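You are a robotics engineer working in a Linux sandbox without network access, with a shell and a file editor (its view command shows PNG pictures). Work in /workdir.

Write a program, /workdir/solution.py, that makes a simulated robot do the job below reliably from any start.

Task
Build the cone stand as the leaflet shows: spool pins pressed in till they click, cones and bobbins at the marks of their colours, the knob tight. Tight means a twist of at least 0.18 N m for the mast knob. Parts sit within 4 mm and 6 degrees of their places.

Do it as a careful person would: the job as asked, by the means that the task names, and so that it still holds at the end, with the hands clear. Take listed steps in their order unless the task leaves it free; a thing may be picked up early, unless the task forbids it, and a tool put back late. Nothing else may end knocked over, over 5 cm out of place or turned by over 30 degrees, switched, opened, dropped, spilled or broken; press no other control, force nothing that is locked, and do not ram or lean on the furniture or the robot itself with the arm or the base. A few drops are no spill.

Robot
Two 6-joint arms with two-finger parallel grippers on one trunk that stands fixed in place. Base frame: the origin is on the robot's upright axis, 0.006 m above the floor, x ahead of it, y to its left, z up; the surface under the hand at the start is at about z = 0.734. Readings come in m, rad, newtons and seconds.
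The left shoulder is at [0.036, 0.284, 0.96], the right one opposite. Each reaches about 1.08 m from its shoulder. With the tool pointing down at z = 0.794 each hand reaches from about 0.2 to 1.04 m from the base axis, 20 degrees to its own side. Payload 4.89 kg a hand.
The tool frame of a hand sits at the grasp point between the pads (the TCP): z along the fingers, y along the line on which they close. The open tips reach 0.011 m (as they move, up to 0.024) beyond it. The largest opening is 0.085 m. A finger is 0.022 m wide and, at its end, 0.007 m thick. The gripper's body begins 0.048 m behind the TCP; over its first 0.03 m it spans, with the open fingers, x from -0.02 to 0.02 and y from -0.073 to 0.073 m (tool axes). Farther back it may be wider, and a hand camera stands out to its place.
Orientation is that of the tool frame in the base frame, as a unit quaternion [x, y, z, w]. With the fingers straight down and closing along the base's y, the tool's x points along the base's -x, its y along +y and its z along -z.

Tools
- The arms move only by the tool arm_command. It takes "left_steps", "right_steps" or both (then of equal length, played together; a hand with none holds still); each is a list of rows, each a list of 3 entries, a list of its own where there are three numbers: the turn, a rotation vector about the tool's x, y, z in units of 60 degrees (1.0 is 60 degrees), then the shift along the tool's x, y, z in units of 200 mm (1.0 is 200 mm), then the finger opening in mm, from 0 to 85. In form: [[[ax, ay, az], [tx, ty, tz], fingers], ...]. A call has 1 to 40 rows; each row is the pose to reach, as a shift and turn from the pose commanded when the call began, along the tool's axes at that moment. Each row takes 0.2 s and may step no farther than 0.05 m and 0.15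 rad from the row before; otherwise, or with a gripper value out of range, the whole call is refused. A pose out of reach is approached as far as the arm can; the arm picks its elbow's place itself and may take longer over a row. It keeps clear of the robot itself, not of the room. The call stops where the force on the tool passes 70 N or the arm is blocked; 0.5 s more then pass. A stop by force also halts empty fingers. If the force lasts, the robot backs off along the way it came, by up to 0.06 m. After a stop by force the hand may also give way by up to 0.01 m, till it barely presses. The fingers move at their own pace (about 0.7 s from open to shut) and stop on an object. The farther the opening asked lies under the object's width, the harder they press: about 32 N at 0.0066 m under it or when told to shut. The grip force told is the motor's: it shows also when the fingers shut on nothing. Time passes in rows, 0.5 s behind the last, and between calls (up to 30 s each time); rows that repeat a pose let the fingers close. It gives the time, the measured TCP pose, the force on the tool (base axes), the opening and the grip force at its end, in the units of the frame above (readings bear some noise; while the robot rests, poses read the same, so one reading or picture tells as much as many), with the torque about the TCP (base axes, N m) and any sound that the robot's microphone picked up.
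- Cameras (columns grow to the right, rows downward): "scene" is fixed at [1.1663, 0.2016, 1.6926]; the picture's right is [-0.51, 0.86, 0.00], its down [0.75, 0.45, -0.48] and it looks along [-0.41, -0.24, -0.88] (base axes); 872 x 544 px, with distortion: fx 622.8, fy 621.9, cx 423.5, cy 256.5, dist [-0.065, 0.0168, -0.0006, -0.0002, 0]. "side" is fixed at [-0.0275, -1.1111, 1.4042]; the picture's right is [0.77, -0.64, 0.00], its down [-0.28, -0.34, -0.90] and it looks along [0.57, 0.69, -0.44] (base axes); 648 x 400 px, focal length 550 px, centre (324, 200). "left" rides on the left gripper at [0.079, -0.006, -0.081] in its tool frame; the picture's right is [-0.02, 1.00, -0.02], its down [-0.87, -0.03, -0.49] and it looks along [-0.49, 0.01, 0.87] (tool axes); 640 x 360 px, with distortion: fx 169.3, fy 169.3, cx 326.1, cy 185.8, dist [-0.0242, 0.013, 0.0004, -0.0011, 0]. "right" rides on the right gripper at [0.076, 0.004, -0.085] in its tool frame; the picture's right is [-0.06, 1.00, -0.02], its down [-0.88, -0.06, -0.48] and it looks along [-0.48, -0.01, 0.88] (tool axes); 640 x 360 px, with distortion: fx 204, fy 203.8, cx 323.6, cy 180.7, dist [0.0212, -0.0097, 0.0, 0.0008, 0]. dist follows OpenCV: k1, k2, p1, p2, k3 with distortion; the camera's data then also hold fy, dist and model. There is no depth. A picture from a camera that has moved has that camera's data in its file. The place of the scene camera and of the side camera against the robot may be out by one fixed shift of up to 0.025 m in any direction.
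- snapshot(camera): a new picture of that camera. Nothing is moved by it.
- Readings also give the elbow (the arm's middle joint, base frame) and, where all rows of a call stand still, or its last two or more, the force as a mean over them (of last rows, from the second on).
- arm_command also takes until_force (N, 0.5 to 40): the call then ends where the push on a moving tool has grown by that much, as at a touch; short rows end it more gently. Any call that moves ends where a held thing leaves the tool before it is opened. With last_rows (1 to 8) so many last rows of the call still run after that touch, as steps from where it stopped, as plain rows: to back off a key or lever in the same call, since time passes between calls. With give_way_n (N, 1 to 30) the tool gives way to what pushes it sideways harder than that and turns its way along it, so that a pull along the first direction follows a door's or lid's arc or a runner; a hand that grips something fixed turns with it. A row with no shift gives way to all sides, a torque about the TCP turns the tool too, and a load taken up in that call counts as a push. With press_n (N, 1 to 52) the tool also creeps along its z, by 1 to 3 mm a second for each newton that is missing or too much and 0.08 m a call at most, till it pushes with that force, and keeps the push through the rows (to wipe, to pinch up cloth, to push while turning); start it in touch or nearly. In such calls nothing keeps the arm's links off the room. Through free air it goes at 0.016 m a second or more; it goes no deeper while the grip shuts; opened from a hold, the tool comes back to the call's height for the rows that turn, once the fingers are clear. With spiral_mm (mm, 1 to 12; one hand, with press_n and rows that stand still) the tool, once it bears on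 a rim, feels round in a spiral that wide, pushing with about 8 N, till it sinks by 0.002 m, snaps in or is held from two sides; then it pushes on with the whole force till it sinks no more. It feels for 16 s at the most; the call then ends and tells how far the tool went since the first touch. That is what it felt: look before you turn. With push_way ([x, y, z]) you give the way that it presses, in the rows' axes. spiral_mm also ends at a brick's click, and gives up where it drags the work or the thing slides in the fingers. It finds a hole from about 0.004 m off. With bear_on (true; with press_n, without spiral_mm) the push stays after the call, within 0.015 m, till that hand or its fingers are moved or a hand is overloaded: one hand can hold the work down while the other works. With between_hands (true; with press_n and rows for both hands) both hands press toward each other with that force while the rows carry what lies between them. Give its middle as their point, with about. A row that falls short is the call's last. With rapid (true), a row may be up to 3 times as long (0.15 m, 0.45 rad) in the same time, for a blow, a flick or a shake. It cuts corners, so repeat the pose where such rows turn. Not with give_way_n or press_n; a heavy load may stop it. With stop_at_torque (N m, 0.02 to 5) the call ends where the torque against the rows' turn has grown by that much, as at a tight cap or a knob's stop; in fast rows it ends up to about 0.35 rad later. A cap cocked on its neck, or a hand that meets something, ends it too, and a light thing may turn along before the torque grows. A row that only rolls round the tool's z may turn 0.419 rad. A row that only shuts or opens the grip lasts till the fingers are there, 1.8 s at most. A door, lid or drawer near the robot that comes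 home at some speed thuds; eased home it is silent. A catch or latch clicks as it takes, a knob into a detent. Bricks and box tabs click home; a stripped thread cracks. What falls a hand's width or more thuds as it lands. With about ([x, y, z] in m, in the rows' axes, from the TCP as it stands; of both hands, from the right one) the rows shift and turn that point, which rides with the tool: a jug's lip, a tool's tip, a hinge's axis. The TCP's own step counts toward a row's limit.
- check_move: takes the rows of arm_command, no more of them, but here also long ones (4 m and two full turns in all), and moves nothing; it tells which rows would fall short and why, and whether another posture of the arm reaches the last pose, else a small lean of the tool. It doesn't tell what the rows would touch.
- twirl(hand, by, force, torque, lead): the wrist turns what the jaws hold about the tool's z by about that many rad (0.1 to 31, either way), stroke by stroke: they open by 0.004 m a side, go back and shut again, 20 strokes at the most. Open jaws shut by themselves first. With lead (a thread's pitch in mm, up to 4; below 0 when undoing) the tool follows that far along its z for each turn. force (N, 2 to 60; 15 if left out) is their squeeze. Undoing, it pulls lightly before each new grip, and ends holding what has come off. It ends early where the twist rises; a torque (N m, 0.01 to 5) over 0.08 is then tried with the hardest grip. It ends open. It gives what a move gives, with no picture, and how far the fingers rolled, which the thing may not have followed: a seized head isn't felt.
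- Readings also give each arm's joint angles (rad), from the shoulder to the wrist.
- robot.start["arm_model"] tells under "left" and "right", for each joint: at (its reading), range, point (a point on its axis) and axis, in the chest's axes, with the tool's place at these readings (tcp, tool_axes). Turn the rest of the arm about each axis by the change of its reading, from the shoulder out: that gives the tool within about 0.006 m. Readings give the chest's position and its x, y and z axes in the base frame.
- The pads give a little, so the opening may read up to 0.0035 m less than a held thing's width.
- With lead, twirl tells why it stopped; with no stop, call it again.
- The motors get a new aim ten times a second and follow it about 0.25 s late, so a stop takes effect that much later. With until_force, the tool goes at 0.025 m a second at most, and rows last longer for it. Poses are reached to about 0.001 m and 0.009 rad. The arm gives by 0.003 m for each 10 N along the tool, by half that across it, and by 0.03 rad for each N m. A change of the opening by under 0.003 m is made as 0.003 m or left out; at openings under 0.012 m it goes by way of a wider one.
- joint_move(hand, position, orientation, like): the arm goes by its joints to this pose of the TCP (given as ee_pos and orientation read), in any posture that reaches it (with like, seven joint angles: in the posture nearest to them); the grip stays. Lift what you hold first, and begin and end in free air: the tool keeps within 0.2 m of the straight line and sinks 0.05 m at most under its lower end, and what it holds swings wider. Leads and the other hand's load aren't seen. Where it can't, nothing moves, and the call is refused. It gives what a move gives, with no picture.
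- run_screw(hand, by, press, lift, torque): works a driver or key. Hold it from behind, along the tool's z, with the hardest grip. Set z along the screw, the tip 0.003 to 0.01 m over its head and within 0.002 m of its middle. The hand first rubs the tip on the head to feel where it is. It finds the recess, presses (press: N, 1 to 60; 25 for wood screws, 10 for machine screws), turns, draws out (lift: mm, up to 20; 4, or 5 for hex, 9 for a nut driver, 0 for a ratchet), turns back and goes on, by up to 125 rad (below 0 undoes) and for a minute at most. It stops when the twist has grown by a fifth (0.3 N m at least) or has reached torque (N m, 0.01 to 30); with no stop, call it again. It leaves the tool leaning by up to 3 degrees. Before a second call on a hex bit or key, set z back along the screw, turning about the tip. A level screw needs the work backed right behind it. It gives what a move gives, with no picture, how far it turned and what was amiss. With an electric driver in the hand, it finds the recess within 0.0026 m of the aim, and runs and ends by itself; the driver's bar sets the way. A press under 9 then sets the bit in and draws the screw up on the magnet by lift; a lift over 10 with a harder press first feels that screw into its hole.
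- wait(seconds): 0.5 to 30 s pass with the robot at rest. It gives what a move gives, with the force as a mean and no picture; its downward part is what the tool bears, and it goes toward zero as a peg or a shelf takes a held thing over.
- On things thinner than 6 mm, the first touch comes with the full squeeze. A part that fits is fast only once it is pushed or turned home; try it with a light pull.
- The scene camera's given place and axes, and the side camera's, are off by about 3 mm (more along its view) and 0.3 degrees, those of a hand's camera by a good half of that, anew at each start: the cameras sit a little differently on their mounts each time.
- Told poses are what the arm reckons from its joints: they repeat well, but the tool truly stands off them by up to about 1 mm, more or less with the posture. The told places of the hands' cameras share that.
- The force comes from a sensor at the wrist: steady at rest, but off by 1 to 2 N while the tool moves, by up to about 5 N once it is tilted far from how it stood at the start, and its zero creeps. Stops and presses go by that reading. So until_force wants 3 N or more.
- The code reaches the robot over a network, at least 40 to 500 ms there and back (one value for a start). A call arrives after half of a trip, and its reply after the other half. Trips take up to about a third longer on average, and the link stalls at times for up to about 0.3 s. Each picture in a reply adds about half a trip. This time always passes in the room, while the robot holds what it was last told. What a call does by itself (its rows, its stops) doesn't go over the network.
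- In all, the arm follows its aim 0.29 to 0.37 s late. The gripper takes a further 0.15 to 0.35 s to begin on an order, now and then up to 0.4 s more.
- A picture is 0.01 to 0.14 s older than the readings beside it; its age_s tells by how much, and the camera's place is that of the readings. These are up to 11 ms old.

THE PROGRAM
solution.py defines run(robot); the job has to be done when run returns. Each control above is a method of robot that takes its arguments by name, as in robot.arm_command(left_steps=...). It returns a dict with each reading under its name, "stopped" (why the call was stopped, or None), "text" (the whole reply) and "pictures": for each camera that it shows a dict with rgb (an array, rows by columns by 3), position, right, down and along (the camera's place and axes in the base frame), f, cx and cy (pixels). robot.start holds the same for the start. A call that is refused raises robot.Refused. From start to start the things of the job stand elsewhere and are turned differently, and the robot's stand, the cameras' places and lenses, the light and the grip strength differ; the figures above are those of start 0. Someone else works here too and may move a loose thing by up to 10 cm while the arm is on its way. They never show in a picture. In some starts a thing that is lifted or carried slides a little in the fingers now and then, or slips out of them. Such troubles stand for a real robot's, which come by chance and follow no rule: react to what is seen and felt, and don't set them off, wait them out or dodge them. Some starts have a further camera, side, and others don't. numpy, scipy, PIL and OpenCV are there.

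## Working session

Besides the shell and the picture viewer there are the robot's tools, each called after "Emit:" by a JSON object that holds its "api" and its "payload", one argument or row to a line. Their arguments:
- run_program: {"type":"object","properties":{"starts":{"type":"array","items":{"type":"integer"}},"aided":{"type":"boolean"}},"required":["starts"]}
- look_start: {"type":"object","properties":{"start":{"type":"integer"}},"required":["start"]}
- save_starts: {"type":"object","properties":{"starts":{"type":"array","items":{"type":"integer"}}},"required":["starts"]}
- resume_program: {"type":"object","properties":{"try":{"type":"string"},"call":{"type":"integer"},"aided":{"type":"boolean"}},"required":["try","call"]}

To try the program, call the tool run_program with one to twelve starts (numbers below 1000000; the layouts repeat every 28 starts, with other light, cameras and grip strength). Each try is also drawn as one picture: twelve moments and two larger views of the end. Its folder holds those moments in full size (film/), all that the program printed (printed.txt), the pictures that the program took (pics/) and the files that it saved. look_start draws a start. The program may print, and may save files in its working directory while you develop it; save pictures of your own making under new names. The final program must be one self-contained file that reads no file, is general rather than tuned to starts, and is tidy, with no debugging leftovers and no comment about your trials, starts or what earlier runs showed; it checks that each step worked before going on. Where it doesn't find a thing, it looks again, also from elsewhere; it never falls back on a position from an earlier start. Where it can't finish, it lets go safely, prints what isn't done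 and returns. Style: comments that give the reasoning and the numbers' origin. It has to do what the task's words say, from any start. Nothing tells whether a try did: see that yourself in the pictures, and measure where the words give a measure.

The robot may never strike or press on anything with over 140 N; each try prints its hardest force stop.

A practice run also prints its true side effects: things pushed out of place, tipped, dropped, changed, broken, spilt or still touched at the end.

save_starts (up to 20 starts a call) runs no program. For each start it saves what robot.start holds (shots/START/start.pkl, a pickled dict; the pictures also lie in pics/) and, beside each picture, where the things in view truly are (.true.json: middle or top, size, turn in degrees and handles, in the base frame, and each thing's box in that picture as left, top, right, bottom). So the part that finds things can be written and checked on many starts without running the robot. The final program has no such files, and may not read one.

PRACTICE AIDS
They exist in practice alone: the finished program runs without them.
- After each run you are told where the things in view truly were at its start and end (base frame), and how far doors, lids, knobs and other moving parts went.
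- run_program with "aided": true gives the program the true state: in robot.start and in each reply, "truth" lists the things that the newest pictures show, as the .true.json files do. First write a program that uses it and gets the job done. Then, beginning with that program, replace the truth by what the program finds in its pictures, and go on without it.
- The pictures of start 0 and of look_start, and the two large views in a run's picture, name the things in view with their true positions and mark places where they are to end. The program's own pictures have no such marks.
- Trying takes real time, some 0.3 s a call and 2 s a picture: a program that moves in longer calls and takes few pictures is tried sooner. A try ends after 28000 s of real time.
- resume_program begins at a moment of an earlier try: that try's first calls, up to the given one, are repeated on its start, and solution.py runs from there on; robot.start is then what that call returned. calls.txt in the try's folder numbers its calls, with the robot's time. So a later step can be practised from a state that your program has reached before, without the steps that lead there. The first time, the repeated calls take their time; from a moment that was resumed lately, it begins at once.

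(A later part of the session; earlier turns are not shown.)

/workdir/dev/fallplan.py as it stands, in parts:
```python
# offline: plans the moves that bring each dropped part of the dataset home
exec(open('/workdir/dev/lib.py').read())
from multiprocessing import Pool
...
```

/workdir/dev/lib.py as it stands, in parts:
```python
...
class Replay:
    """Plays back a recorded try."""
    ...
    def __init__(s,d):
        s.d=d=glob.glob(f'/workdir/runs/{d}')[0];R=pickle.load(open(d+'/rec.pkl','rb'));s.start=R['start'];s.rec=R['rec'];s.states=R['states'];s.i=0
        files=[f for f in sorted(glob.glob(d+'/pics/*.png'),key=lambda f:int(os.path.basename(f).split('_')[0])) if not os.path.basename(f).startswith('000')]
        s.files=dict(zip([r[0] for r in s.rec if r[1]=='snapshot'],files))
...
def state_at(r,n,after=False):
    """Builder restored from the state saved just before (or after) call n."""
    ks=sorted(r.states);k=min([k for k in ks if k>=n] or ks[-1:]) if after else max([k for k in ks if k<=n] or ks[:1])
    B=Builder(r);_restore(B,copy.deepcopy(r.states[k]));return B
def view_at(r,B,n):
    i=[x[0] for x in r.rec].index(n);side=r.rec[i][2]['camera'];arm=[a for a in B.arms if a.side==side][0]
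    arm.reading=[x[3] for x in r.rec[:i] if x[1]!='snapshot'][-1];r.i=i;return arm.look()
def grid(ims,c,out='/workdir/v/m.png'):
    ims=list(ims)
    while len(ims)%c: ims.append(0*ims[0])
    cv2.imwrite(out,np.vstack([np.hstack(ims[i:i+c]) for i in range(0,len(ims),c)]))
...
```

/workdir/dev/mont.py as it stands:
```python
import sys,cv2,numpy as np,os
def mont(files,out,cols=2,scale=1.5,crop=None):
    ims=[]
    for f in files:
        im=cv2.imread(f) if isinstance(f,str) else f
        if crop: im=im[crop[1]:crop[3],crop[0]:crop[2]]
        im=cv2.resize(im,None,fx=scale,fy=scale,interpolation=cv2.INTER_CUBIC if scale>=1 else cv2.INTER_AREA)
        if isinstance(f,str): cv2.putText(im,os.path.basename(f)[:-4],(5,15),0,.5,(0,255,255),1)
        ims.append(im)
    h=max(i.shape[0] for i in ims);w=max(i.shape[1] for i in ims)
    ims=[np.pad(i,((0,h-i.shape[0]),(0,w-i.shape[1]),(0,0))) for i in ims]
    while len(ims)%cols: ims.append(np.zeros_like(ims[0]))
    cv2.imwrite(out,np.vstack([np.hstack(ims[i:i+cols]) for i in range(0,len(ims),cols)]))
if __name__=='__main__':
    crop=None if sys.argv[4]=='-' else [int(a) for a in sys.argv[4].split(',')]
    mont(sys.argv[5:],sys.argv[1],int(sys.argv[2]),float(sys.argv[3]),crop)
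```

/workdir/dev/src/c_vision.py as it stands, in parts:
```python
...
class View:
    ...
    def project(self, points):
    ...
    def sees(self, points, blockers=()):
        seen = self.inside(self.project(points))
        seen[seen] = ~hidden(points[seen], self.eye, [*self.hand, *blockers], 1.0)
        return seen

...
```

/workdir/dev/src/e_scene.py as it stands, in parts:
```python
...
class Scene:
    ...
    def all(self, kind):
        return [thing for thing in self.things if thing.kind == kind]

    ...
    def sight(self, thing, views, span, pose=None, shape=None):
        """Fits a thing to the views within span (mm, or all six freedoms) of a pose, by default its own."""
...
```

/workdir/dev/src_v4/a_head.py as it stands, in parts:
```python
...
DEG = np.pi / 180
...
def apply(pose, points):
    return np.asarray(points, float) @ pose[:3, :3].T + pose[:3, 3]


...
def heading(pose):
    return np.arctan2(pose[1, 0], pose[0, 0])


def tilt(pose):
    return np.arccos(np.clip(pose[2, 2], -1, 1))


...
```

Emit:
{"api": "run_program", "payload": {
  "starts": [120,121,122,123,124,125,126,127,128,129]
}}

```text
start 120: the program ran to its end; ended at 1268 s after 492 calls; force stops 0; side effects: none; picture: runs/016_start120/film.png
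truly, at the start (base frame, m): cone stand foot middle [0.876, -0.181, 0.756], turned -100.0 degrees; cone holder middle [0.666, -0.275, 0.751], turned 128.0 degrees; thread cone middle [0.704, 0.147, 0.784], turned 60.0 degrees; cone holder middle [0.706, -0.432, 0.751], turned -80.0 degrees; thread cone middle [0.96, 0.049, 0.784], turned -103.0 degrees; cone holder middle [1.018, -0.162, 0.751], turned 173.0 degrees; thread cone middle [0.823, 0.147, 0.784], turned 70.0 degrees; cone holder middle [0.952, -0.399, 0.751], turned -72.0 degrees; thread cone middle [0.835, 0.03, 0.784], turned -96.0 degrees; wound bobbin middle [0.68, -0.011, 0.74], turned -72.0 degrees; wound bobbin middle [0.783, -0.116, 0.74], turned -30.0 degrees; guide mast middle [0.805, -0.591, 0.834], turned 83.0 degrees; thread guide bar middle [0.767, -0.021, 0.74], turned 85.0 degrees; spool pin middle [0.825, -0.425, 0.777], turned -165.0 degrees; spool pin middle [0.82, -0.465, 0.777], turned 5.0 degrees; spool pin middle [0.815, -0.504, 0.777], turned -76.0 degrees
truly, at the end (base frame, m): cone stand foot middle [0.876, -0.181, 0.756], turned -100.0 degrees; cone holder middle [0.895, -0.066, 0.782], turned 163.0 degrees; thread cone middle [0.895, -0.065, 0.818], turned 50.0 degrees; cone holder middle [0.853, -0.296, 0.782], turned -28.0 degrees; thread cone middle [0.881, -0.142, 0.818], turned -38.0 degrees; cone holder middle [0.882, -0.142, 0.782], turned -122.0 degrees; thread cone middle [0.866, -0.22, 0.818], turned 134.0 degrees; cone holder middle [0.866, -0.219, 0.782], turned -4.0 degrees; thread cone middle [0.852, -0.296, 0.818], turned -61.0 degrees; wound bobbin middle [0.837, -0.094, 0.754], turned -68.0 degrees; wound bobbin middle [0.809, -0.248, 0.754], turned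 -26.0 degrees; guide mast middle [0.929, -0.191, 0.843], turned 78.0 degrees; thread guide bar middle [0.929, -0.191, 0.92], turned -105.0 degrees; spool pin middle [0.895, -0.065, 0.786], turned -49.0 degrees; spool pin middle [0.852, -0.296, 0.786], turned -74.0 degrees; spool pin middle [0.881, -0.142, 0.786], turned 26.0 degrees
Setback: the pink bobbin is not where it was
Setback: the holder slipped out of the fingers
Setback: the mast slipped out of the fingers
The cone stand is built.

start 121: the program ran to its end; ended at 1170 s after 515 calls; force stops 0; side effects: none; picture: runs/016_start121/film.png
truly, at the start (base frame, m): cone stand foot middle [0.84, -0.053, 0.766], turned -100.0 degrees; cone holder middle [0.811, -0.327, 0.762], turned 94.0 degrees; thread cone middle [0.821, 0.199, 0.795], turned 79.0 degrees; cone holder middle [0.742, -0.427, 0.762], turned -100.0 degrees; thread cone middle [1.018, 0.196, 0.795], turned 163.0 degrees; cone holder middle [0.703, -0.538, 0.762], turned 119.0 degrees; thread cone middle [0.917, 0.176, 0.795], turned -106.0 degrees; cone holder middle [0.668, -0.219, 0.762], turned -145.0 degrees; thread cone middle [0.638, 0.135, 0.795], turned 73.0 degrees; wound bobbin middle [0.602, 0.088, 0.75], turned 168.0 degrees; wound bobbin middle [0.686, 0.026, 0.75], turned 12.0 degrees; guide mast middle [0.93, -0.5, 0.845], turned 97.0 degrees; thread guide bar middle [0.846, 0.362, 0.75], turned -20.0 degrees; spool pin middle [0.91, -0.333, 0.787], turned 108.0 degrees; spool pin middle [0.915, -0.373, 0.787], turned -61.0 degrees; spool pin middle [0.92, -0.413, 0.787], turned 86.0 degrees
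truly, at the end (base frame, m): cone stand foot middle [0.84, -0.053, 0.766], turned -100.0 degrees; cone holder middle [0.844, -0.014, 0.792], turned 130.0 degrees; thread cone middle [0.858, 0.063, 0.829], turned 69.0 degrees; cone holder middle [0.817, -0.169, 0.792], turned -49.0 degrees; thread cone middle [0.844, -0.015, 0.829], turned 78.0 degrees; cone holder middle [0.831, -0.092, 0.792], turned 170.0 degrees; thread cone middle [0.831, -0.092, 0.829], turned -176.0 degrees; cone holder middle [0.858, 0.063, 0.792], turned -169.0 degrees; thread cone middle [0.817, -0.168, 0.829], turned 93.0 degrees; wound bobbin middle [0.8, 0.034, 0.764], turned 144.0 degrees; wound bobbin middle [0.772, -0.121, 0.764], turned 2.0 degrees; guide mast middle [0.893, -0.063, 0.854], turned 79.0 degrees; thread guide bar middle [0.893, -0.063, 0.931], turned -104.0 degrees; spool pin middle [0.844, -0.014, 0.796], turned -148.0 degrees; spool pin middle [0.83, -0.092, 0.796], turned -138.0 degrees; spool pin middle [0.858, 0.063, 0.796], turned 173.0 degrees
The cone stand is built.

start 122: the program ran to its end; ended at 1140 s after 430 calls; force stops 0; side effects: none; picture: runs/016_start122/film.png
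truly, at the start (base frame, m): cone stand foot middle [0.817, -0.071, 0.763], turned -103.0 degrees; cone holder middle [0.682, -0.279, 0.759], turned -134.0 degrees; thread cone middle [0.958, 0.123, 0.791], turned 138.0 degrees; cone holder middle [0.633, -0.385, 0.759], turned 133.0 degrees; thread cone middle [0.636, 0.243, 0.791], turned -31.0 degrees; cone holder middle [0.921, -0.223, 0.759], turned -12.0 degrees; thread cone middle [0.834, 0.177, 0.791], turned -121.0 degrees; cone holder middle [0.795, -0.337, 0.759], turned 16.0 degrees; thread cone middle [0.737, 0.245, 0.791], turned -34.0 degrees; wound bobbin middle [0.572, 0.011, 0.747], turned 35.0 degrees; wound bobbin middle [0.667, 0.076, 0.747], turned 15.0 degrees; guide mast middle [0.866, -0.465, 0.841], turned 58.0 degrees; thread guide bar middle [0.907, 0.324, 0.754], turned 172.0 degrees; spool pin middle [0.955, -0.324, 0.783], turned 55.0 degrees; spool pin middle [0.933, -0.358, 0.783], turned -65.0 degrees; spool pin middle [0.912, -0.392, 0.783], turned -162.0 degrees
truly, at the end (base frame, m): cone stand foot middle [0.817, -0.071, 0.763], turned -103.0 degrees; cone holder middle [0.841, 0.044, 0.789], turned -163.0 degrees; thread cone middle [0.841, 0.044, 0.825], turned 140.0 degrees; cone holder middle [0.824, -0.033, 0.789], turned 180.0 degrees; thread cone middle [0.824, -0.032, 0.825], turned -28.0 degrees; cone holder middle [0.806, -0.109, 0.789], turned 22.0 degrees; thread cone middle [0.805, -0.109, 0.825], turned -14.0 degrees; cone holder middle [0.788, -0.184, 0.789], turned 48.0 degrees; thread cone middle [0.788, -0.184, 0.825], turned 134.0 degrees; wound bobbin middle [0.783, 0.018, 0.761], turned 21.0 degrees; wound bobbin middle [0.746, -0.134, 0.761],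 turned 3.0 degrees; guide mast middle [0.869, -0.083, 0.85], turned 76.0 degrees; thread guide bar middle [0.869, -0.083, 0.926], turned 76.0 degrees; spool pin middle [0.842, 0.044, 0.792], turned 89.0 degrees; spool pin middle [0.788, -0.184, 0.793], turned -32.0 degrees; spool pin middle [0.806, -0.108, 0.792], turned -24.0 degrees
Setback: the holder is not where it was
The cone stand is built.

start 123: the program ran to its end; ended at 1046 s after 404 calls; force stops 0; side effects: none; picture: runs/016_start123/film.png
truly, at the start (base frame, m): cone stand foot middle [0.848, -0.206, 0.76], turned -83.0 degrees; cone holder middle [0.686, -0.38, 0.756], turned 76.0 degrees; thread cone middle [0.895, 0.043, 0.789], turned -3.0 degrees; cone holder middle [0.725, -0.543, 0.756], turned 35.0 degrees; thread cone middle [0.617, -0.048, 0.789], turned -97.0 degrees; cone holder middle [1.002, -0.507, 0.756], turned 155.0 degrees; thread cone middle [0.659, 0.126, 0.789], turned -137.0 degrees; cone holder middle [0.713, -0.683, 0.756], turned 168.0 degrees; thread cone middle [0.779, 0.143, 0.789], turned -82.0 degrees; wound bobbin middle [0.596, -0.397, 0.744], turned 64.0 degrees; wound bobbin middle [0.794, -0.007, 0.744], turned -28.0 degrees; guide mast middle [0.881, -0.581, 0.839], turned 97.0 degrees; thread guide bar middle [0.98, 0.222, 0.744], turned 136.0 degrees; spool pin middle [0.854, -0.408, 0.781], turned 152.0 degrees; spool pin middle [0.864, -0.446, 0.781], turned -141.0 degrees; spool pin middle [0.875, -0.485, 0.781], turned -159.0 degrees
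truly, at the end (base frame, m): cone stand foot middle [0.848, -0.206, 0.76], turned -83.0 degrees; cone holder middle [0.831, -0.091, 0.786], turned 144.0 degrees; thread cone middle [0.83, -0.09, 0.823], turned -10.0 degrees; cone holder middle [0.85, -0.246, 0.786], turned 13.0 degrees; thread cone middle [0.841, -0.169, 0.823], turned -59.0 degrees; cone holder middle [0.861, -0.323, 0.786], turned -63.0 degrees; thread cone middle [0.85, -0.246, 0.823], turned 141.0 degrees; cone holder middle [0.841, -0.168, 0.786], turned -108.0 degrees; thread cone middle [0.861, -0.323, 0.823], turned -164.0 degrees; wound bobbin middle [0.784, -0.135, 0.758], turned 87.0 degrees; wound bobbin middle [0.804, -0.291, 0.758], turned -49.0 degrees; guide mast middle [0.902, -0.2, 0.848], turned 96.0 degrees; thread guide bar middle [0.902, -0.2, 0.925], turned -85.0 degrees; spool pin middle [0.831, -0.09, 0.79], turned 55.0 degrees; spool pin middle [0.861, -0.323, 0.79], turned 106.0 degrees; spool pin middle [0.851, -0.246, 0.79], turned -77.0 degrees
The cone stand is built.

start 124: the program ran to its end; ended at 1011 s after 414 calls; force stops 0; side effects: none; picture: runs/016_start124/film.png
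truly, at the start (base frame, m): cone stand foot middle [0.824, -0.247, 0.769], turned -103.0 degrees; cone holder middle [0.63, -0.333, 0.765], turned 170.0 degrees; thread cone middle [0.82, 0.089, 0.796], turned -113.0 degrees; cone holder middle [0.931, -0.668, 0.765], turned 153.0 degrees; thread cone middle [0.688, -0.124, 0.796], turned -2.0 degrees; cone holder middle [0.952, -0.449, 0.765], turned 101.0 degrees; thread cone middle [0.97, -0.036, 0.796], turned -1.0 degrees; cone holder middle [0.676, -0.665, 0.765], turned -86.0 degrees; thread cone middle [0.68, 0.041, 0.796], turned -124.0 degrees; wound bobbin middle [0.628, -0.081, 0.754], turned -67.0 degrees; wound bobbin middle [0.67, -0.302, 0.754], turned 59.0 degrees; guide mast middle [0.721, -0.553, 0.843], turned 48.0 degrees; thread guide bar middle [0.776, 0.215, 0.766], turned 4.0 degrees; spool pin middle [0.844, -0.448, 0.789], turned -31.0 degrees; spool pin middle [0.818, -0.475, 0.789], turned 1.0 degrees; spool pin middle [0.792, -0.502, 0.789], turned 120.0 degrees
truly, at the end (base frame, m): cone stand foot middle [0.824, -0.247, 0.769], turned -103.0 degrees; cone holder middle [0.815, -0.283, 0.794], turned -157.0 degrees; thread cone middle [0.846, -0.139, 0.828], turned -81.0 degrees; cone holder middle [0.847, -0.139, 0.794], turned -117.0 degrees; thread cone middle [0.831, -0.211, 0.828], turned 31.0 degrees; cone holder middle [0.831, -0.211, 0.794], turned 148.0 degrees; thread cone middle [0.815, -0.283, 0.828], turned -166.0 degrees; cone holder middle [0.797, -0.354, 0.794], turned -24.0 degrees; thread cone middle [0.797, -0.354, 0.828], turned -151.0 degrees; wound bobbin middle [0.791, -0.164, 0.768], turned -50.0 degrees; wound bobbin middle [0.758, -0.307, 0.768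], turned 33.0 degrees; guide mast middle [0.874, -0.258, 0.852], turned 76.0 degrees; thread guide bar middle [0.874, -0.258, 0.924], turned 75.0 degrees; spool pin middle [0.797, -0.354, 0.798], turned -61.0 degrees; spool pin middle [0.847, -0.139, 0.797], turned -59.0 degrees; spool pin middle [0.83, -0.211, 0.797], turned -102.0 degrees
Setback: the holder slipped out of the fingers
The cone stand is built.

start 125: the program ran to its end; ended at 1129 s after 422 calls; force stops 0; side effects: none; picture: runs/016_start125/film.png
truly, at the start (base frame, m): cone stand foot middle [0.815, -0.145, 0.755], turned -89.0 degrees; cone holder middle [0.708, -0.334, 0.75], turned 12.0 degrees; thread cone middle [0.912, 0.09, 0.785], turned -164.0 degrees; cone holder middle [0.983, -0.601, 0.75], turned 35.0 degrees; thread cone middle [0.668, 0.068, 0.785], turned -91.0 degrees; cone holder middle [0.623, -0.426, 0.75], turned 149.0 degrees; thread cone middle [0.752, 0.151, 0.785], turned -85.0 degrees; cone holder middle [0.898, -0.496, 0.75], turned 54.0 degrees; thread cone middle [0.805, 0.074, 0.785], turned 106.0 degrees; wound bobbin middle [0.683, -0.082, 0.738], turned 56.0 degrees; wound bobbin middle [0.618, -0.19, 0.738], turned 154.0 degrees; guide mast middle [0.818, -0.575, 0.839], turned 106.0 degrees; thread guide bar middle [0.934, 0.291, 0.747], turned -149.0 degrees; spool pin middle [0.769, -0.403, 0.777], turned -161.0 degrees; spool pin middle [0.781, -0.444, 0.777], turned 29.0 degrees; spool pin middle [0.793, -0.485, 0.777], turned 91.0 degrees
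truly, at the end (base frame, m): cone stand foot middle [0.815, -0.145, 0.755], turned -89.0 degrees; cone holder middle [0.813, -0.188, 0.782], turned 57.0 degrees; thread cone middle [0.81, -0.02, 0.822], turned 167.0 degrees; cone holder middle [0.811, -0.02, 0.782], turned 111.0 degrees; thread cone middle [0.811, -0.104, 0.822], turned -59.0 degrees; cone holder middle [0.813, -0.271, 0.782], turned 164.0 degrees; thread cone middle [0.812, -0.187, 0.822], turned -84.0 degrees; cone holder middle [0.812, -0.104, 0.782], turned 84.0 degrees; thread cone middle [0.812, -0.271, 0.822], turned 123.0 degrees; wound bobbin middle [0.756, -0.063, 0.753], turned 56.0 degrees; wound bobbin middle [0.758, -0.23, 0.753], turned 141.0 degrees; guide mast middle [0.872, -0.145, 0.848], turned 89.0 degrees; thread guide bar middle [0.872, -0.145, 0.93], turned 86.0 degrees; spool pin middle [0.812, -0.104, 0.787], turned -131.0 degrees; spool pin middle [0.811, -0.02, 0.787], turned 119.0 degrees; spool pin middle [0.812, -0.187, 0.787], turned 166.0 degrees
Setback: the bar slipped out of the fingers
The cone stand is built.

start 126: the program ran to its end; ended at 1111 s after 433 calls; force stops 0; side effects: none; picture: runs/016_start126/film.png
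truly, at the start (base frame, m): cone stand foot middle [0.869, -0.184, 0.758], turned -104.0 degrees; cone holder middle [0.612, -0.559, 0.753], turned -178.0 degrees; thread cone middle [0.755, -0.077, 0.787], turned -122.0 degrees; cone holder middle [0.739, -0.614, 0.753], turned -146.0 degrees; thread cone middle [0.998, 0.061, 0.787], turned 175.0 degrees; cone holder middle [0.705, -0.482, 0.753], turned 169.0 degrees; thread cone middle [0.861, 0.13, 0.787], turned 108.0 degrees; cone holder middle [0.591, -0.281, 0.753], turned -135.0 degrees; thread cone middle [0.758, 0.146, 0.787], turned -70.0 degrees; wound bobbin middle [0.64, -0.169, 0.741], turned 108.0 degrees; wound bobbin middle [0.645, -0.259, 0.741], turned 117.0 degrees; guide mast middle [0.857, -0.569, 0.84], turned 69.0 degrees; thread guide bar middle [0.753, 0.351, 0.744], turned -55.0 degrees; spool pin middle [0.922, -0.404, 0.78], turned -169.0 degrees; spool pin middle [0.907, -0.444, 0.78], turned -173.0 degrees; spool pin middle [0.891, -0.483, 0.78], turned 125.0 degrees
truly, at the end (base frame, m): cone stand foot middle [0.869, -0.184, 0.758], turned -104.0 degrees; cone holder middle [0.856, -0.224, 0.785], turned -113.0 degrees; thread cone middle [0.897, -0.063, 0.823], turned 103.0 degrees; cone holder middle [0.836, -0.304, 0.785], turned -85.0 degrees; thread cone middle [0.876, -0.143, 0.823], turned -169.0 degrees; cone holder middle [0.876, -0.144, 0.785], turned -164.0 degrees; thread cone middle [0.856, -0.224, 0.823], turned 109.0 degrees; cone holder middle [0.898, -0.064, 0.785], turned -104.0 degrees; thread cone middle [0.836, -0.304, 0.823], turned -70.0 degrees; wound bobbin middle [0.834, -0.09, 0.756], turned 110.0 degrees; wound bobbin middle [0.792, -0.249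, 0.756], turned 107.0 degrees; guide mast middle [0.924, -0.198, 0.85], turned 74.0 degrees; thread guide bar middle [0.924, -0.198, 0.93], turned -104.0 degrees; spool pin middle [0.897, -0.064, 0.789], turned -63.0 degrees; spool pin middle [0.877, -0.143, 0.789], turned 133.0 degrees; spool pin middle [0.856, -0.223, 0.789], turned -138.0 degrees
The cone stand is built.

start 127: the program ran to its end; ended at 1097 s after 450 calls; force stops 0; side effects: none; picture: runs/016_start127/film.png
truly, at the start (base frame, m): cone stand foot middle [0.843, -0.184, 0.764], turned -88.0 degrees; cone holder middle [0.645, -0.44, 0.759], turned 131.0 degrees; thread cone middle [0.747, 0.142, 0.793], turned 42.0 degrees; cone holder middle [0.817, -0.447, 0.759], turned -64.0 degrees; thread cone middle [0.707, -0.041, 0.793], turned -95.0 degrees; cone holder middle [0.611, -0.224, 0.759], turned -131.0 degrees; thread cone middle [0.629, 0.132, 0.793], turned 65.0 degrees; cone holder middle [0.669, -0.563, 0.759], turned 105.0 degrees; thread cone middle [0.831, 0.077, 0.793], turned -59.0 degrees; wound bobbin middle [0.681, -0.318, 0.747], turned -141.0 degrees; wound bobbin middle [0.614, -0.071, 0.747], turned 107.0 degrees; guide mast middle [0.936, -0.575, 0.845], turned 94.0 degrees; thread guide bar middle [0.862, 0.381, 0.747], turned -2.0 degrees; spool pin middle [0.925, -0.401, 0.786], turned -95.0 degrees; spool pin middle [0.928, -0.443, 0.786], turned -17.0 degrees; spool pin middle [0.93, -0.484, 0.786], turned -60.0 degrees
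truly, at the end (base frame, m): cone stand foot middle [0.843, -0.184, 0.764], turned -88.0 degrees; cone holder middle [0.841, -0.224, 0.791], turned -168.0 degrees; thread cone middle [0.837, -0.063, 0.829], turned 75.0 degrees; cone holder middle [0.845, -0.305, 0.791], turned -92.0 degrees; thread cone middle [0.838, -0.143, 0.829], turned -92.0 degrees; cone holder middle [0.836, -0.063, 0.791], turned -99.0 degrees; thread cone middle [0.841, -0.224, 0.829], turned 98.0 degrees; cone holder middle [0.838, -0.143, 0.791], turned -178.0 degrees; thread cone middle [0.844, -0.305, 0.829], turned 4.0 degrees; wound bobbin middle [0.783, -0.105, 0.762], turned -124.0 degrees; wound bobbin middle [0.789, -0.267, 0.762], turned 95.0 degrees; guide mast middle [0.899, -0.182, 0.855], turned 91.0 degrees; thread guide bar middle [0.899, -0.182, 0.934], turned -90.0 degrees; spool pin middle [0.839, -0.143, 0.795], turned 9.0 degrees; spool pin middle [0.845, -0.306, 0.795], turned -109.0 degrees; spool pin middle [0.842, -0.225, 0.795], turned 29.0 degrees
Setback: the holder is not where it was
The cone stand is built.

start 128: the program ran to its end; ended at 1239 s after 441 calls; force stops 0; side effects: none; picture: runs/016_start128/film.png
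truly, at the start (base frame, m): cone stand foot middle [0.816, -0.085, 0.772], turned -96.0 degrees; cone holder middle [0.604, -0.53, 0.768], turned 126.0 degrees; thread cone middle [0.776, 0.271, 0.802], turned -94.0 degrees; cone holder middle [0.638, -0.169, 0.768], turned -28.0 degrees; thread cone middle [0.75, 0.131, 0.802], turned 127.0 degrees; cone holder middle [0.951, -0.243, 0.768], turned 171.0 degrees; thread cone middle [0.873, 0.243, 0.802], turned -112.0 degrees; cone holder middle [0.634, -0.325, 0.768], turned 29.0 degrees; thread cone middle [0.67, 0.188, 0.802], turned -172.0 degrees; wound bobbin middle [0.627, 0.136, 0.756], turned -173.0 degrees; wound bobbin middle [0.591, 0.019, 0.756], turned -114.0 degrees; guide mast middle [0.753, -0.473, 0.854], turned 53.0 degrees; thread guide bar middle [0.913, 0.432, 0.756], turned -173.0 degrees; spool pin middle [0.859, -0.333, 0.794], turned 64.0 degrees; spool pin middle [0.833, -0.367, 0.794], turned 106.0 degrees; spool pin middle [0.808, -0.4, 0.794], turned -90.0 degrees
truly, at the end (base frame, m): cone stand foot middle [0.816, -0.085, 0.772], turned -96.0 degrees; cone holder middle [0.818, -0.044, 0.799], turned -165.0 degrees; thread cone middle [0.827, 0.037, 0.837], turned -160.0 degrees; cone holder middle [0.809, -0.126, 0.799], turned -3.0 degrees; thread cone middle [0.818, -0.045, 0.837], turned 122.0 degrees; cone holder middle [0.827, 0.037, 0.799], turned -149.0 degrees; thread cone middle [0.809, -0.126, 0.837], turned -73.0 degrees; cone holder middle [0.801, -0.207, 0.799], turned 69.0 degrees; thread cone middle [0.802, -0.208, 0.837], turned -148.0 degrees; wound bobbin middle [0.768, 0.002, 0.77], turned -89.0 degrees; wound bobbin middle [0.751, -0.16, 0.77], turned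 -135.0 degrees; guide mast middle [0.872, -0.091, 0.863], turned -97.0 degrees; thread guide bar middle [0.872, -0.09, 0.943], turned 83.0 degrees; spool pin middle [0.818, -0.044, 0.803], turned 36.0 degrees; spool pin middle [0.826, 0.037, 0.803], turned -28.0 degrees; spool pin middle [0.801, -0.207, 0.803], turned 47.0 degrees
The cone stand is built.

start 129: the program ran to its end; ended at 1059 s after 423 calls; force stops 0; side effects: none; picture: runs/016_start129/film.png
truly, at the start (base frame, m): cone stand foot middle [0.825, -0.105, 0.762], turned -92.0 degrees; cone holder middle [0.666, -0.277, 0.757], turned 44.0 degrees; thread cone middle [0.76, 0.121, 0.789], turned 178.0 degrees; cone holder middle [0.625, -0.474, 0.757], turned 95.0 degrees; thread cone middle [0.674, 0.144, 0.789], turned -77.0 degrees; cone holder middle [0.71, -0.331, 0.757], turned 155.0 degrees; thread cone middle [0.956, 0.084, 0.789], turned -20.0 degrees; cone holder middle [0.761, -0.458, 0.757], turned 172.0 degrees; thread cone middle [0.84, 0.144, 0.789], turned 30.0 degrees; wound bobbin middle [0.617, -0.06, 0.746], turned -8.0 degrees; wound bobbin middle [0.734, 0.037, 0.746], turned 5.0 degrees; guide mast middle [0.937, -0.459, 0.838], turned 89.0 degrees; thread guide bar middle [0.935, 0.332, 0.746], turned -39.0 degrees; spool pin middle [0.939, -0.296, 0.782], turned 30.0 degrees; spool pin middle [0.939, -0.335, 0.782], turned -101.0 degrees; spool pin middle [0.938, -0.374, 0.782], turned 137.0 degrees
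truly, at the end (base frame, m): cone stand foot middle [0.825, -0.105, 0.762], turned -92.0 degrees; cone holder middle [0.826, 0.009, 0.787], turned 88.0 degrees; thread cone middle [0.826, 0.009, 0.822], turned 176.0 degrees; cone holder middle [0.823, -0.143, 0.787], turned 153.0 degrees; thread cone middle [0.825, -0.068, 0.822], turned -48.0 degrees; cone holder middle [0.824, -0.067, 0.787], turned -145.0 degrees; thread cone middle [0.823, -0.143, 0.822], turned -36.0 degrees; cone holder middle [0.819, -0.219, 0.787], turned -129.0 degrees; thread cone middle [0.819, -0.219, 0.822], turned 118.0 degrees; wound bobbin middle [0.775, -0.027, 0.76], turned 6.0 degrees; wound bobbin middle [0.77, -0.179, 0.76], turned 49.0 degrees; guide mast middle [0.877, -0.106, 0.846], turned 87.0 degrees; thread guide bar middle [0.877, -0.107, 0.921], turned -92.0 degrees; spool pin middle [0.82, -0.219, 0.791], turned -76.0 degrees; spool pin middle [0.822, -0.143, 0.791], turned -176.0 degrees; spool pin middle [0.826, 0.009, 0.791], turned -119.0 degrees
The cone stand is built.
```

```bash
cd /workdir && export OMP_NUM_THREADS=1; cp -r dev/src dev/src_v5; ls runs/016_start120 runs/016_start120/film; python - <<'E'
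import cv2,glob
for f in sorted(glob.glob('/workdir/runs/016_start120/film/*'))[-3:]+['/workdir/runs/016_start120/film.png']:
    im=cv2.imread(f);print(f,None if im is None else im.shape)
E
cat dev/sm; for d in runs/016_*; do echo $d $(grep -c snap $d/log.txt) $(grep -c THUMB $d/log.txt) $(grep END $d/log.txt) $(grep TWISTS $d/log.txt | tail -c 110); done
```

```text
runs/016_start120:
calls.txt
film
film.png
log.txt
pics
printed.txt
rec.pkl
solution.py

runs/016_start120/film:
00_0s.png
01_28s.png
02_97s.png
03_155s.png
04_233s.png
05_291s.png
06_404s.png
07_502s.png
08_703s.png
09_893s.png
10_1166s.png
11_1268s.png
/workdir/runs/016_start120/film/09_893s.png (400, 640, 3)
/workdir/runs/016_start120/film/10_1166s.png (400, 640, 3)
/workdir/runs/016_start120/film/11_1268s.png (400, 640, 3)
/workdir/runs/016_start120/film.png (1000, 1280, 3)
#!/bin/bash
# sm RUNNO -> summary of each try of a run
for d in /workdir/runs/$1_*; do b=$(basename $d); echo "== $b"; /workdir/dev/lg $b | grep -e SETBACK -e Traceback -e Error -e END -e TIGHT -e TWISTS -e THUMB -e thud -e crack -e 'THREAD.*calls [3-9]' -e 'THREAD.*calls [0-9][0-9]' -e '-> None' | cut -c1-150; done
runs/016_start120 4 0 [492 1268s] END cpu 279 real 2214 rss 369 1)| (2.1)| (2.1)| (2.1)| (2.1)| 0 15 22 23 (2.0)| -1 2 22 27 28 30 (0.3)| o1 23 25 21 17 9 20 33 39 (0.3)| o0
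runs/016_start121 4 0 [515 1170s] END cpu 154 real 2636 rss 371 8 8 (2.1)| 0 0 -3 4 2 2 3 (2.1)| -2 2 20 23 23 20 20 16 10 9 5 3 8 22 28 35 (0.8)| o1 3 9 24 33 37 (0.2)| o-3
runs/016_start122 4 0 [430 1140s] END cpu 200 real 2037 rss 369 (2.7)| (2.7)| (2.7)| (2.7)| (2.7)| (2.7)| (2.7)| (2.7)| (2.7)| 5 14 13 19 26 29 28 (0.4)| o2 32 36 (0.1)| o1
runs/016_start123 4 0 [404 1046s] END cpu 150 real 1930 rss 371 [399 1036s] TWISTS (5.9)| (5.9)| (5.9)| (5.9)| (5.9)| (5.9)| (5.9)| 1 20 26 29 31 (0.9)| o-1 32 36 (0.1)| o-1
runs/016_start124 4 0 [414 1011s] END cpu 163 real 1850 rss 363 TS (5.9)| (5.9)| (5.9)| (5.9)| (5.9)| 0 4 27 28 31 (5.6)| o0 27 30 27 25 22 14 15 11 9 1 7 16 28 36 (0.6)| o1
runs/016_start125 4 0 [422 1129s] END cpu 256 real 2067 rss 378 [417 1118s] TWISTS (5.8)| (5.8)| (5.8)| (5.8)| (5.8)| (5.8)| 2 4 23 28 32 37 (4.4)| o1 40 44 (0.1)| o0
runs/016_start126 4 0 [433 1111s] END cpu 153 real 2233 rss 376 | (2.2)| (2.2)| (2.2)| (2.2)| (2.2)| (2.2)| (2.2)| -1 18 26 31 31 (0.9)| o-2 16 9 10 4 11 23 34 41 (0.3)| o-1
runs/016_start127 4 0 [450 1097s] END cpu 180 real 2037 rss 374 )| (2.8)| (2.8)| (2.8)| (2.8)| (2.8)| (2.8)| (2.8)| (2.8)| 0 14 20 21 26 30 35 (1.7)| o1 4 15 30 40 (0.1)| o3
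runs/016_start128 4 0 [441 1239s] END cpu 169 real 2235 rss 374 2.7)| (2.7)| (2.7)| (2.7)| (2.7)| (2.7)| (2.7)| (2.7)| -1 23 27 30 38 (1.6)| o-2 15 11 1 3 23 39 44 (0.3)| o0
runs/016_start129 4 0 [423 1058s] END cpu 148 real 1905 rss 370 (2.9)| (2.9)| (2.9)| (2.9)| (2.9)| (2.9)| 18 19 16 (2.9)| 1 14 29 22 33 45 (0.3)| o1 16 12 23 38 48 (0.2)| o1
```

View /workdir/runs/016_start120/film.png

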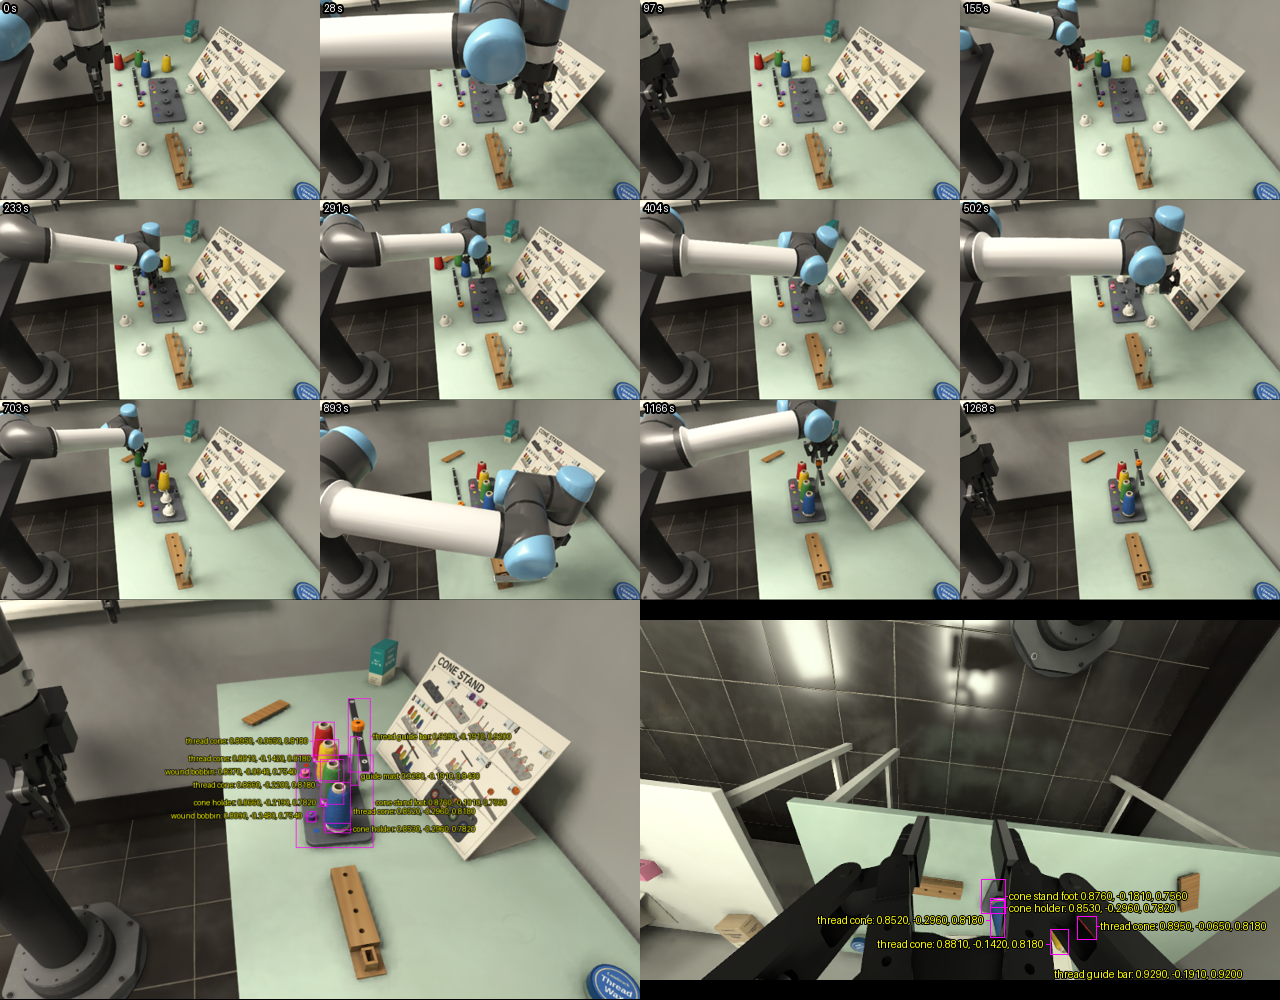

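```bash
cd /workdir && export OMP_NUM_THREADS=1; cat > dev/leaf.py <<'E'
exec(open('/workdir/dev/lib.py').read())
ims=[];names=[]
for d in [d for g in sys.argv[1:] for d in sorted(glob.glob('/workdir/runs/'+g)) if os.path.exists(d+'/rec.pkl')]:
    r=Replay(os.path.basename(d))
    if not r.states: continue
    B=state_at(r,0);S=B.scene;L,=S.all('leaflet')
    if L.local is None: print(d,'no leaflet');continue
    u,v=np.meshgrid(np.linspace(210,-210,300),np.linspace(297,0,212));P=apply(L.frame,np.dstack([v*.5,u,v*.866+2]))
    best=[]
    for n in sorted(r.files)[:22]:
        w=view_at(r,B,n);px=w.project(P[::20,::20]);ok=w.sees(P[::20,::20].reshape(-1,3)).mean();best.append((ok**4*np.sqrt(abs(cv2.contourArea(px[[0,0,-1,-1],[0,-1,-1,0]].astype(np.float32)))),w))
    w=max(best,key=lambda b:b[0])[1];im=cv2.remap(w.rgb[:,:,::-1],w.project(P).astype(np.float32),None,cv2.INTER_CUBIC)
    im=np.clip(im*(230/np.percentile(im,85,axis=(0,1))),0,255).astype(np.uint8);cv2.putText(im,d.split('start')[1],(240,18),0,.6,(0,0,255),2);ims.append(im)
grid(ims,5)
E
python dev/leaf.py '016_*' '015_*' '014_*'
cat > dev/endcheck.py <<'E'
# measures the bar's and knob's final pose in the last picture; montage of the last film frames
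exec(open('/workdir/dev/lib.py').read())
for d in [d for g in sys.argv[1:] for d in sorted(glob.glob('/workdir/runs/'+g)) if os.path.exists(d+'/rec.pkl') and 'TIGHT True' in open(d+'/log.txt').read()]:
    r=Replay(os.path.basename(d));B=state_at(r,9999);S=B.scene;v=view_at(r,B,max(r.files));bar,=S.all('bar')
    x=S.sight(bar,[v],(1,1,1,.06,.01,.01));x=S.sight(bar,[v],(1,1,1,.02,.01,.01),x.frame);o=inv(bar.frame)@x.frame
    print(d.split('start')[1],'yaw %.1f tilt %.1f m%.2f'%(heading(o)/DEG,tilt(o)/DEG,x.merit),o[:3,3].round(1),'s%.2f'%S.scale,''.join(c[0] for c in B.marks['cone']),B.marks['bobbin'][0])
E
python dev/endcheck.py '016_*' '014_*' '013_*'
```

```text
120 yaw -4.6 tilt 0.5 m0.92 [-0.7  0.3  0.3] s1.00 rygb pink
121 yaw -3.5 tilt 0.3 m0.86 [ 0.3 -0.1  0.8] s1.01 rygb pink
122 yaw -1.1 tilt 0.3 m0.90 [0.6 0.  0.7] s1.00 rygb pink
123 yaw -2.3 tilt 0.4 m0.92 [0.5 0.5 1.1] s1.01 rygb pink
124 yaw -2.3 tilt 0.4 m0.77 [0.3 0.2 0.1] s0.94 rygb pink
125 yaw -4.4 tilt 0.5 m0.90 [0.2 0.3 1. ] s1.07 rygb pink
126 yaw 0.8 tilt 0.0 m0.87 [ 0.  -0.4  0.3] s1.06 rygb pink
127 yaw -2.0 tilt 0.2 m0.92 [-0.1  0.4  0.7] s1.04 rygb pink
128 yaw -1.3 tilt 0.0 m0.93 [0.1 0.4 0.6] s1.04 rygb pink
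129 yaw -0.5 tilt 0.4 m0.94 [ 0.2 -0.1  0.7] s0.97 rygb pink
73 yaw -0.1 tilt 0.6 m0.86 [ 0.7 -0.   0.6] s0.97 rygb pink
75 yaw 2.3 tilt 0.2 m0.84 [-0.6  0.8  0.2] s0.98 rygb pink
76 yaw -3.5 tilt 0.5 m0.87 [-0.1 -0.   1. ] s1.03 rygb pink
77 yaw -3.1 tilt 0.6 m0.83 [-0.1 -0.1  0.7] s0.98 rygb pink
78 yaw 1.0 tilt 0.3 m0.94 [-0.4  0.4  0.6] s1.04 rygb pink
79 yaw -1.7 tilt 0.8 m0.92 [ 0.1 -0.   0.9] s1.06 rygb pink
80 yaw -2.0 tilt 0.6 m0.85 [-0.6  0.2  0.2] s0.97 rygb pink
83 yaw -1.6 tilt 0.5 m0.83 [-0.3  0.7  0.6] s1.07 rygb pink
65 yaw -2.8 tilt 0.5 m0.88 [-0.3  0.1  0.3] s1.01 rygb pink
67 yaw -5.2 tilt 0.5 m0.86 [ 0.7 -0.3  0.5] s1.00 rygb pink
68 yaw -2.6 tilt 0.4 m0.88 [ 0.6 -0.2  0.6] s0.94 rygb pink
69 yaw 1.8 tilt 0.5 m0.84 [1.1 0.5 0.7] s1.07 rygb pink
70 yaw 0.7 tilt 0.0 m0.90 [0.2 0.  0.4] s1.06 rygb pink
71 yaw -1.4 tilt 0.2 m0.90 [0.5 0.2 1.2] s1.04 rygb pink
72 yaw -1.8 tilt 0.1 m0.88 [-0.4  0.3  0.6] s1.04 rygb pink<string>:46: DeprecationWarning: Pickle, copy, and deepcopy support will be removed from itertools in Python 3.14.
<string>:46: DeprecationWarning: Pickle, copy, and deepcopy support will be removed from itertools in Python 3.14.
```

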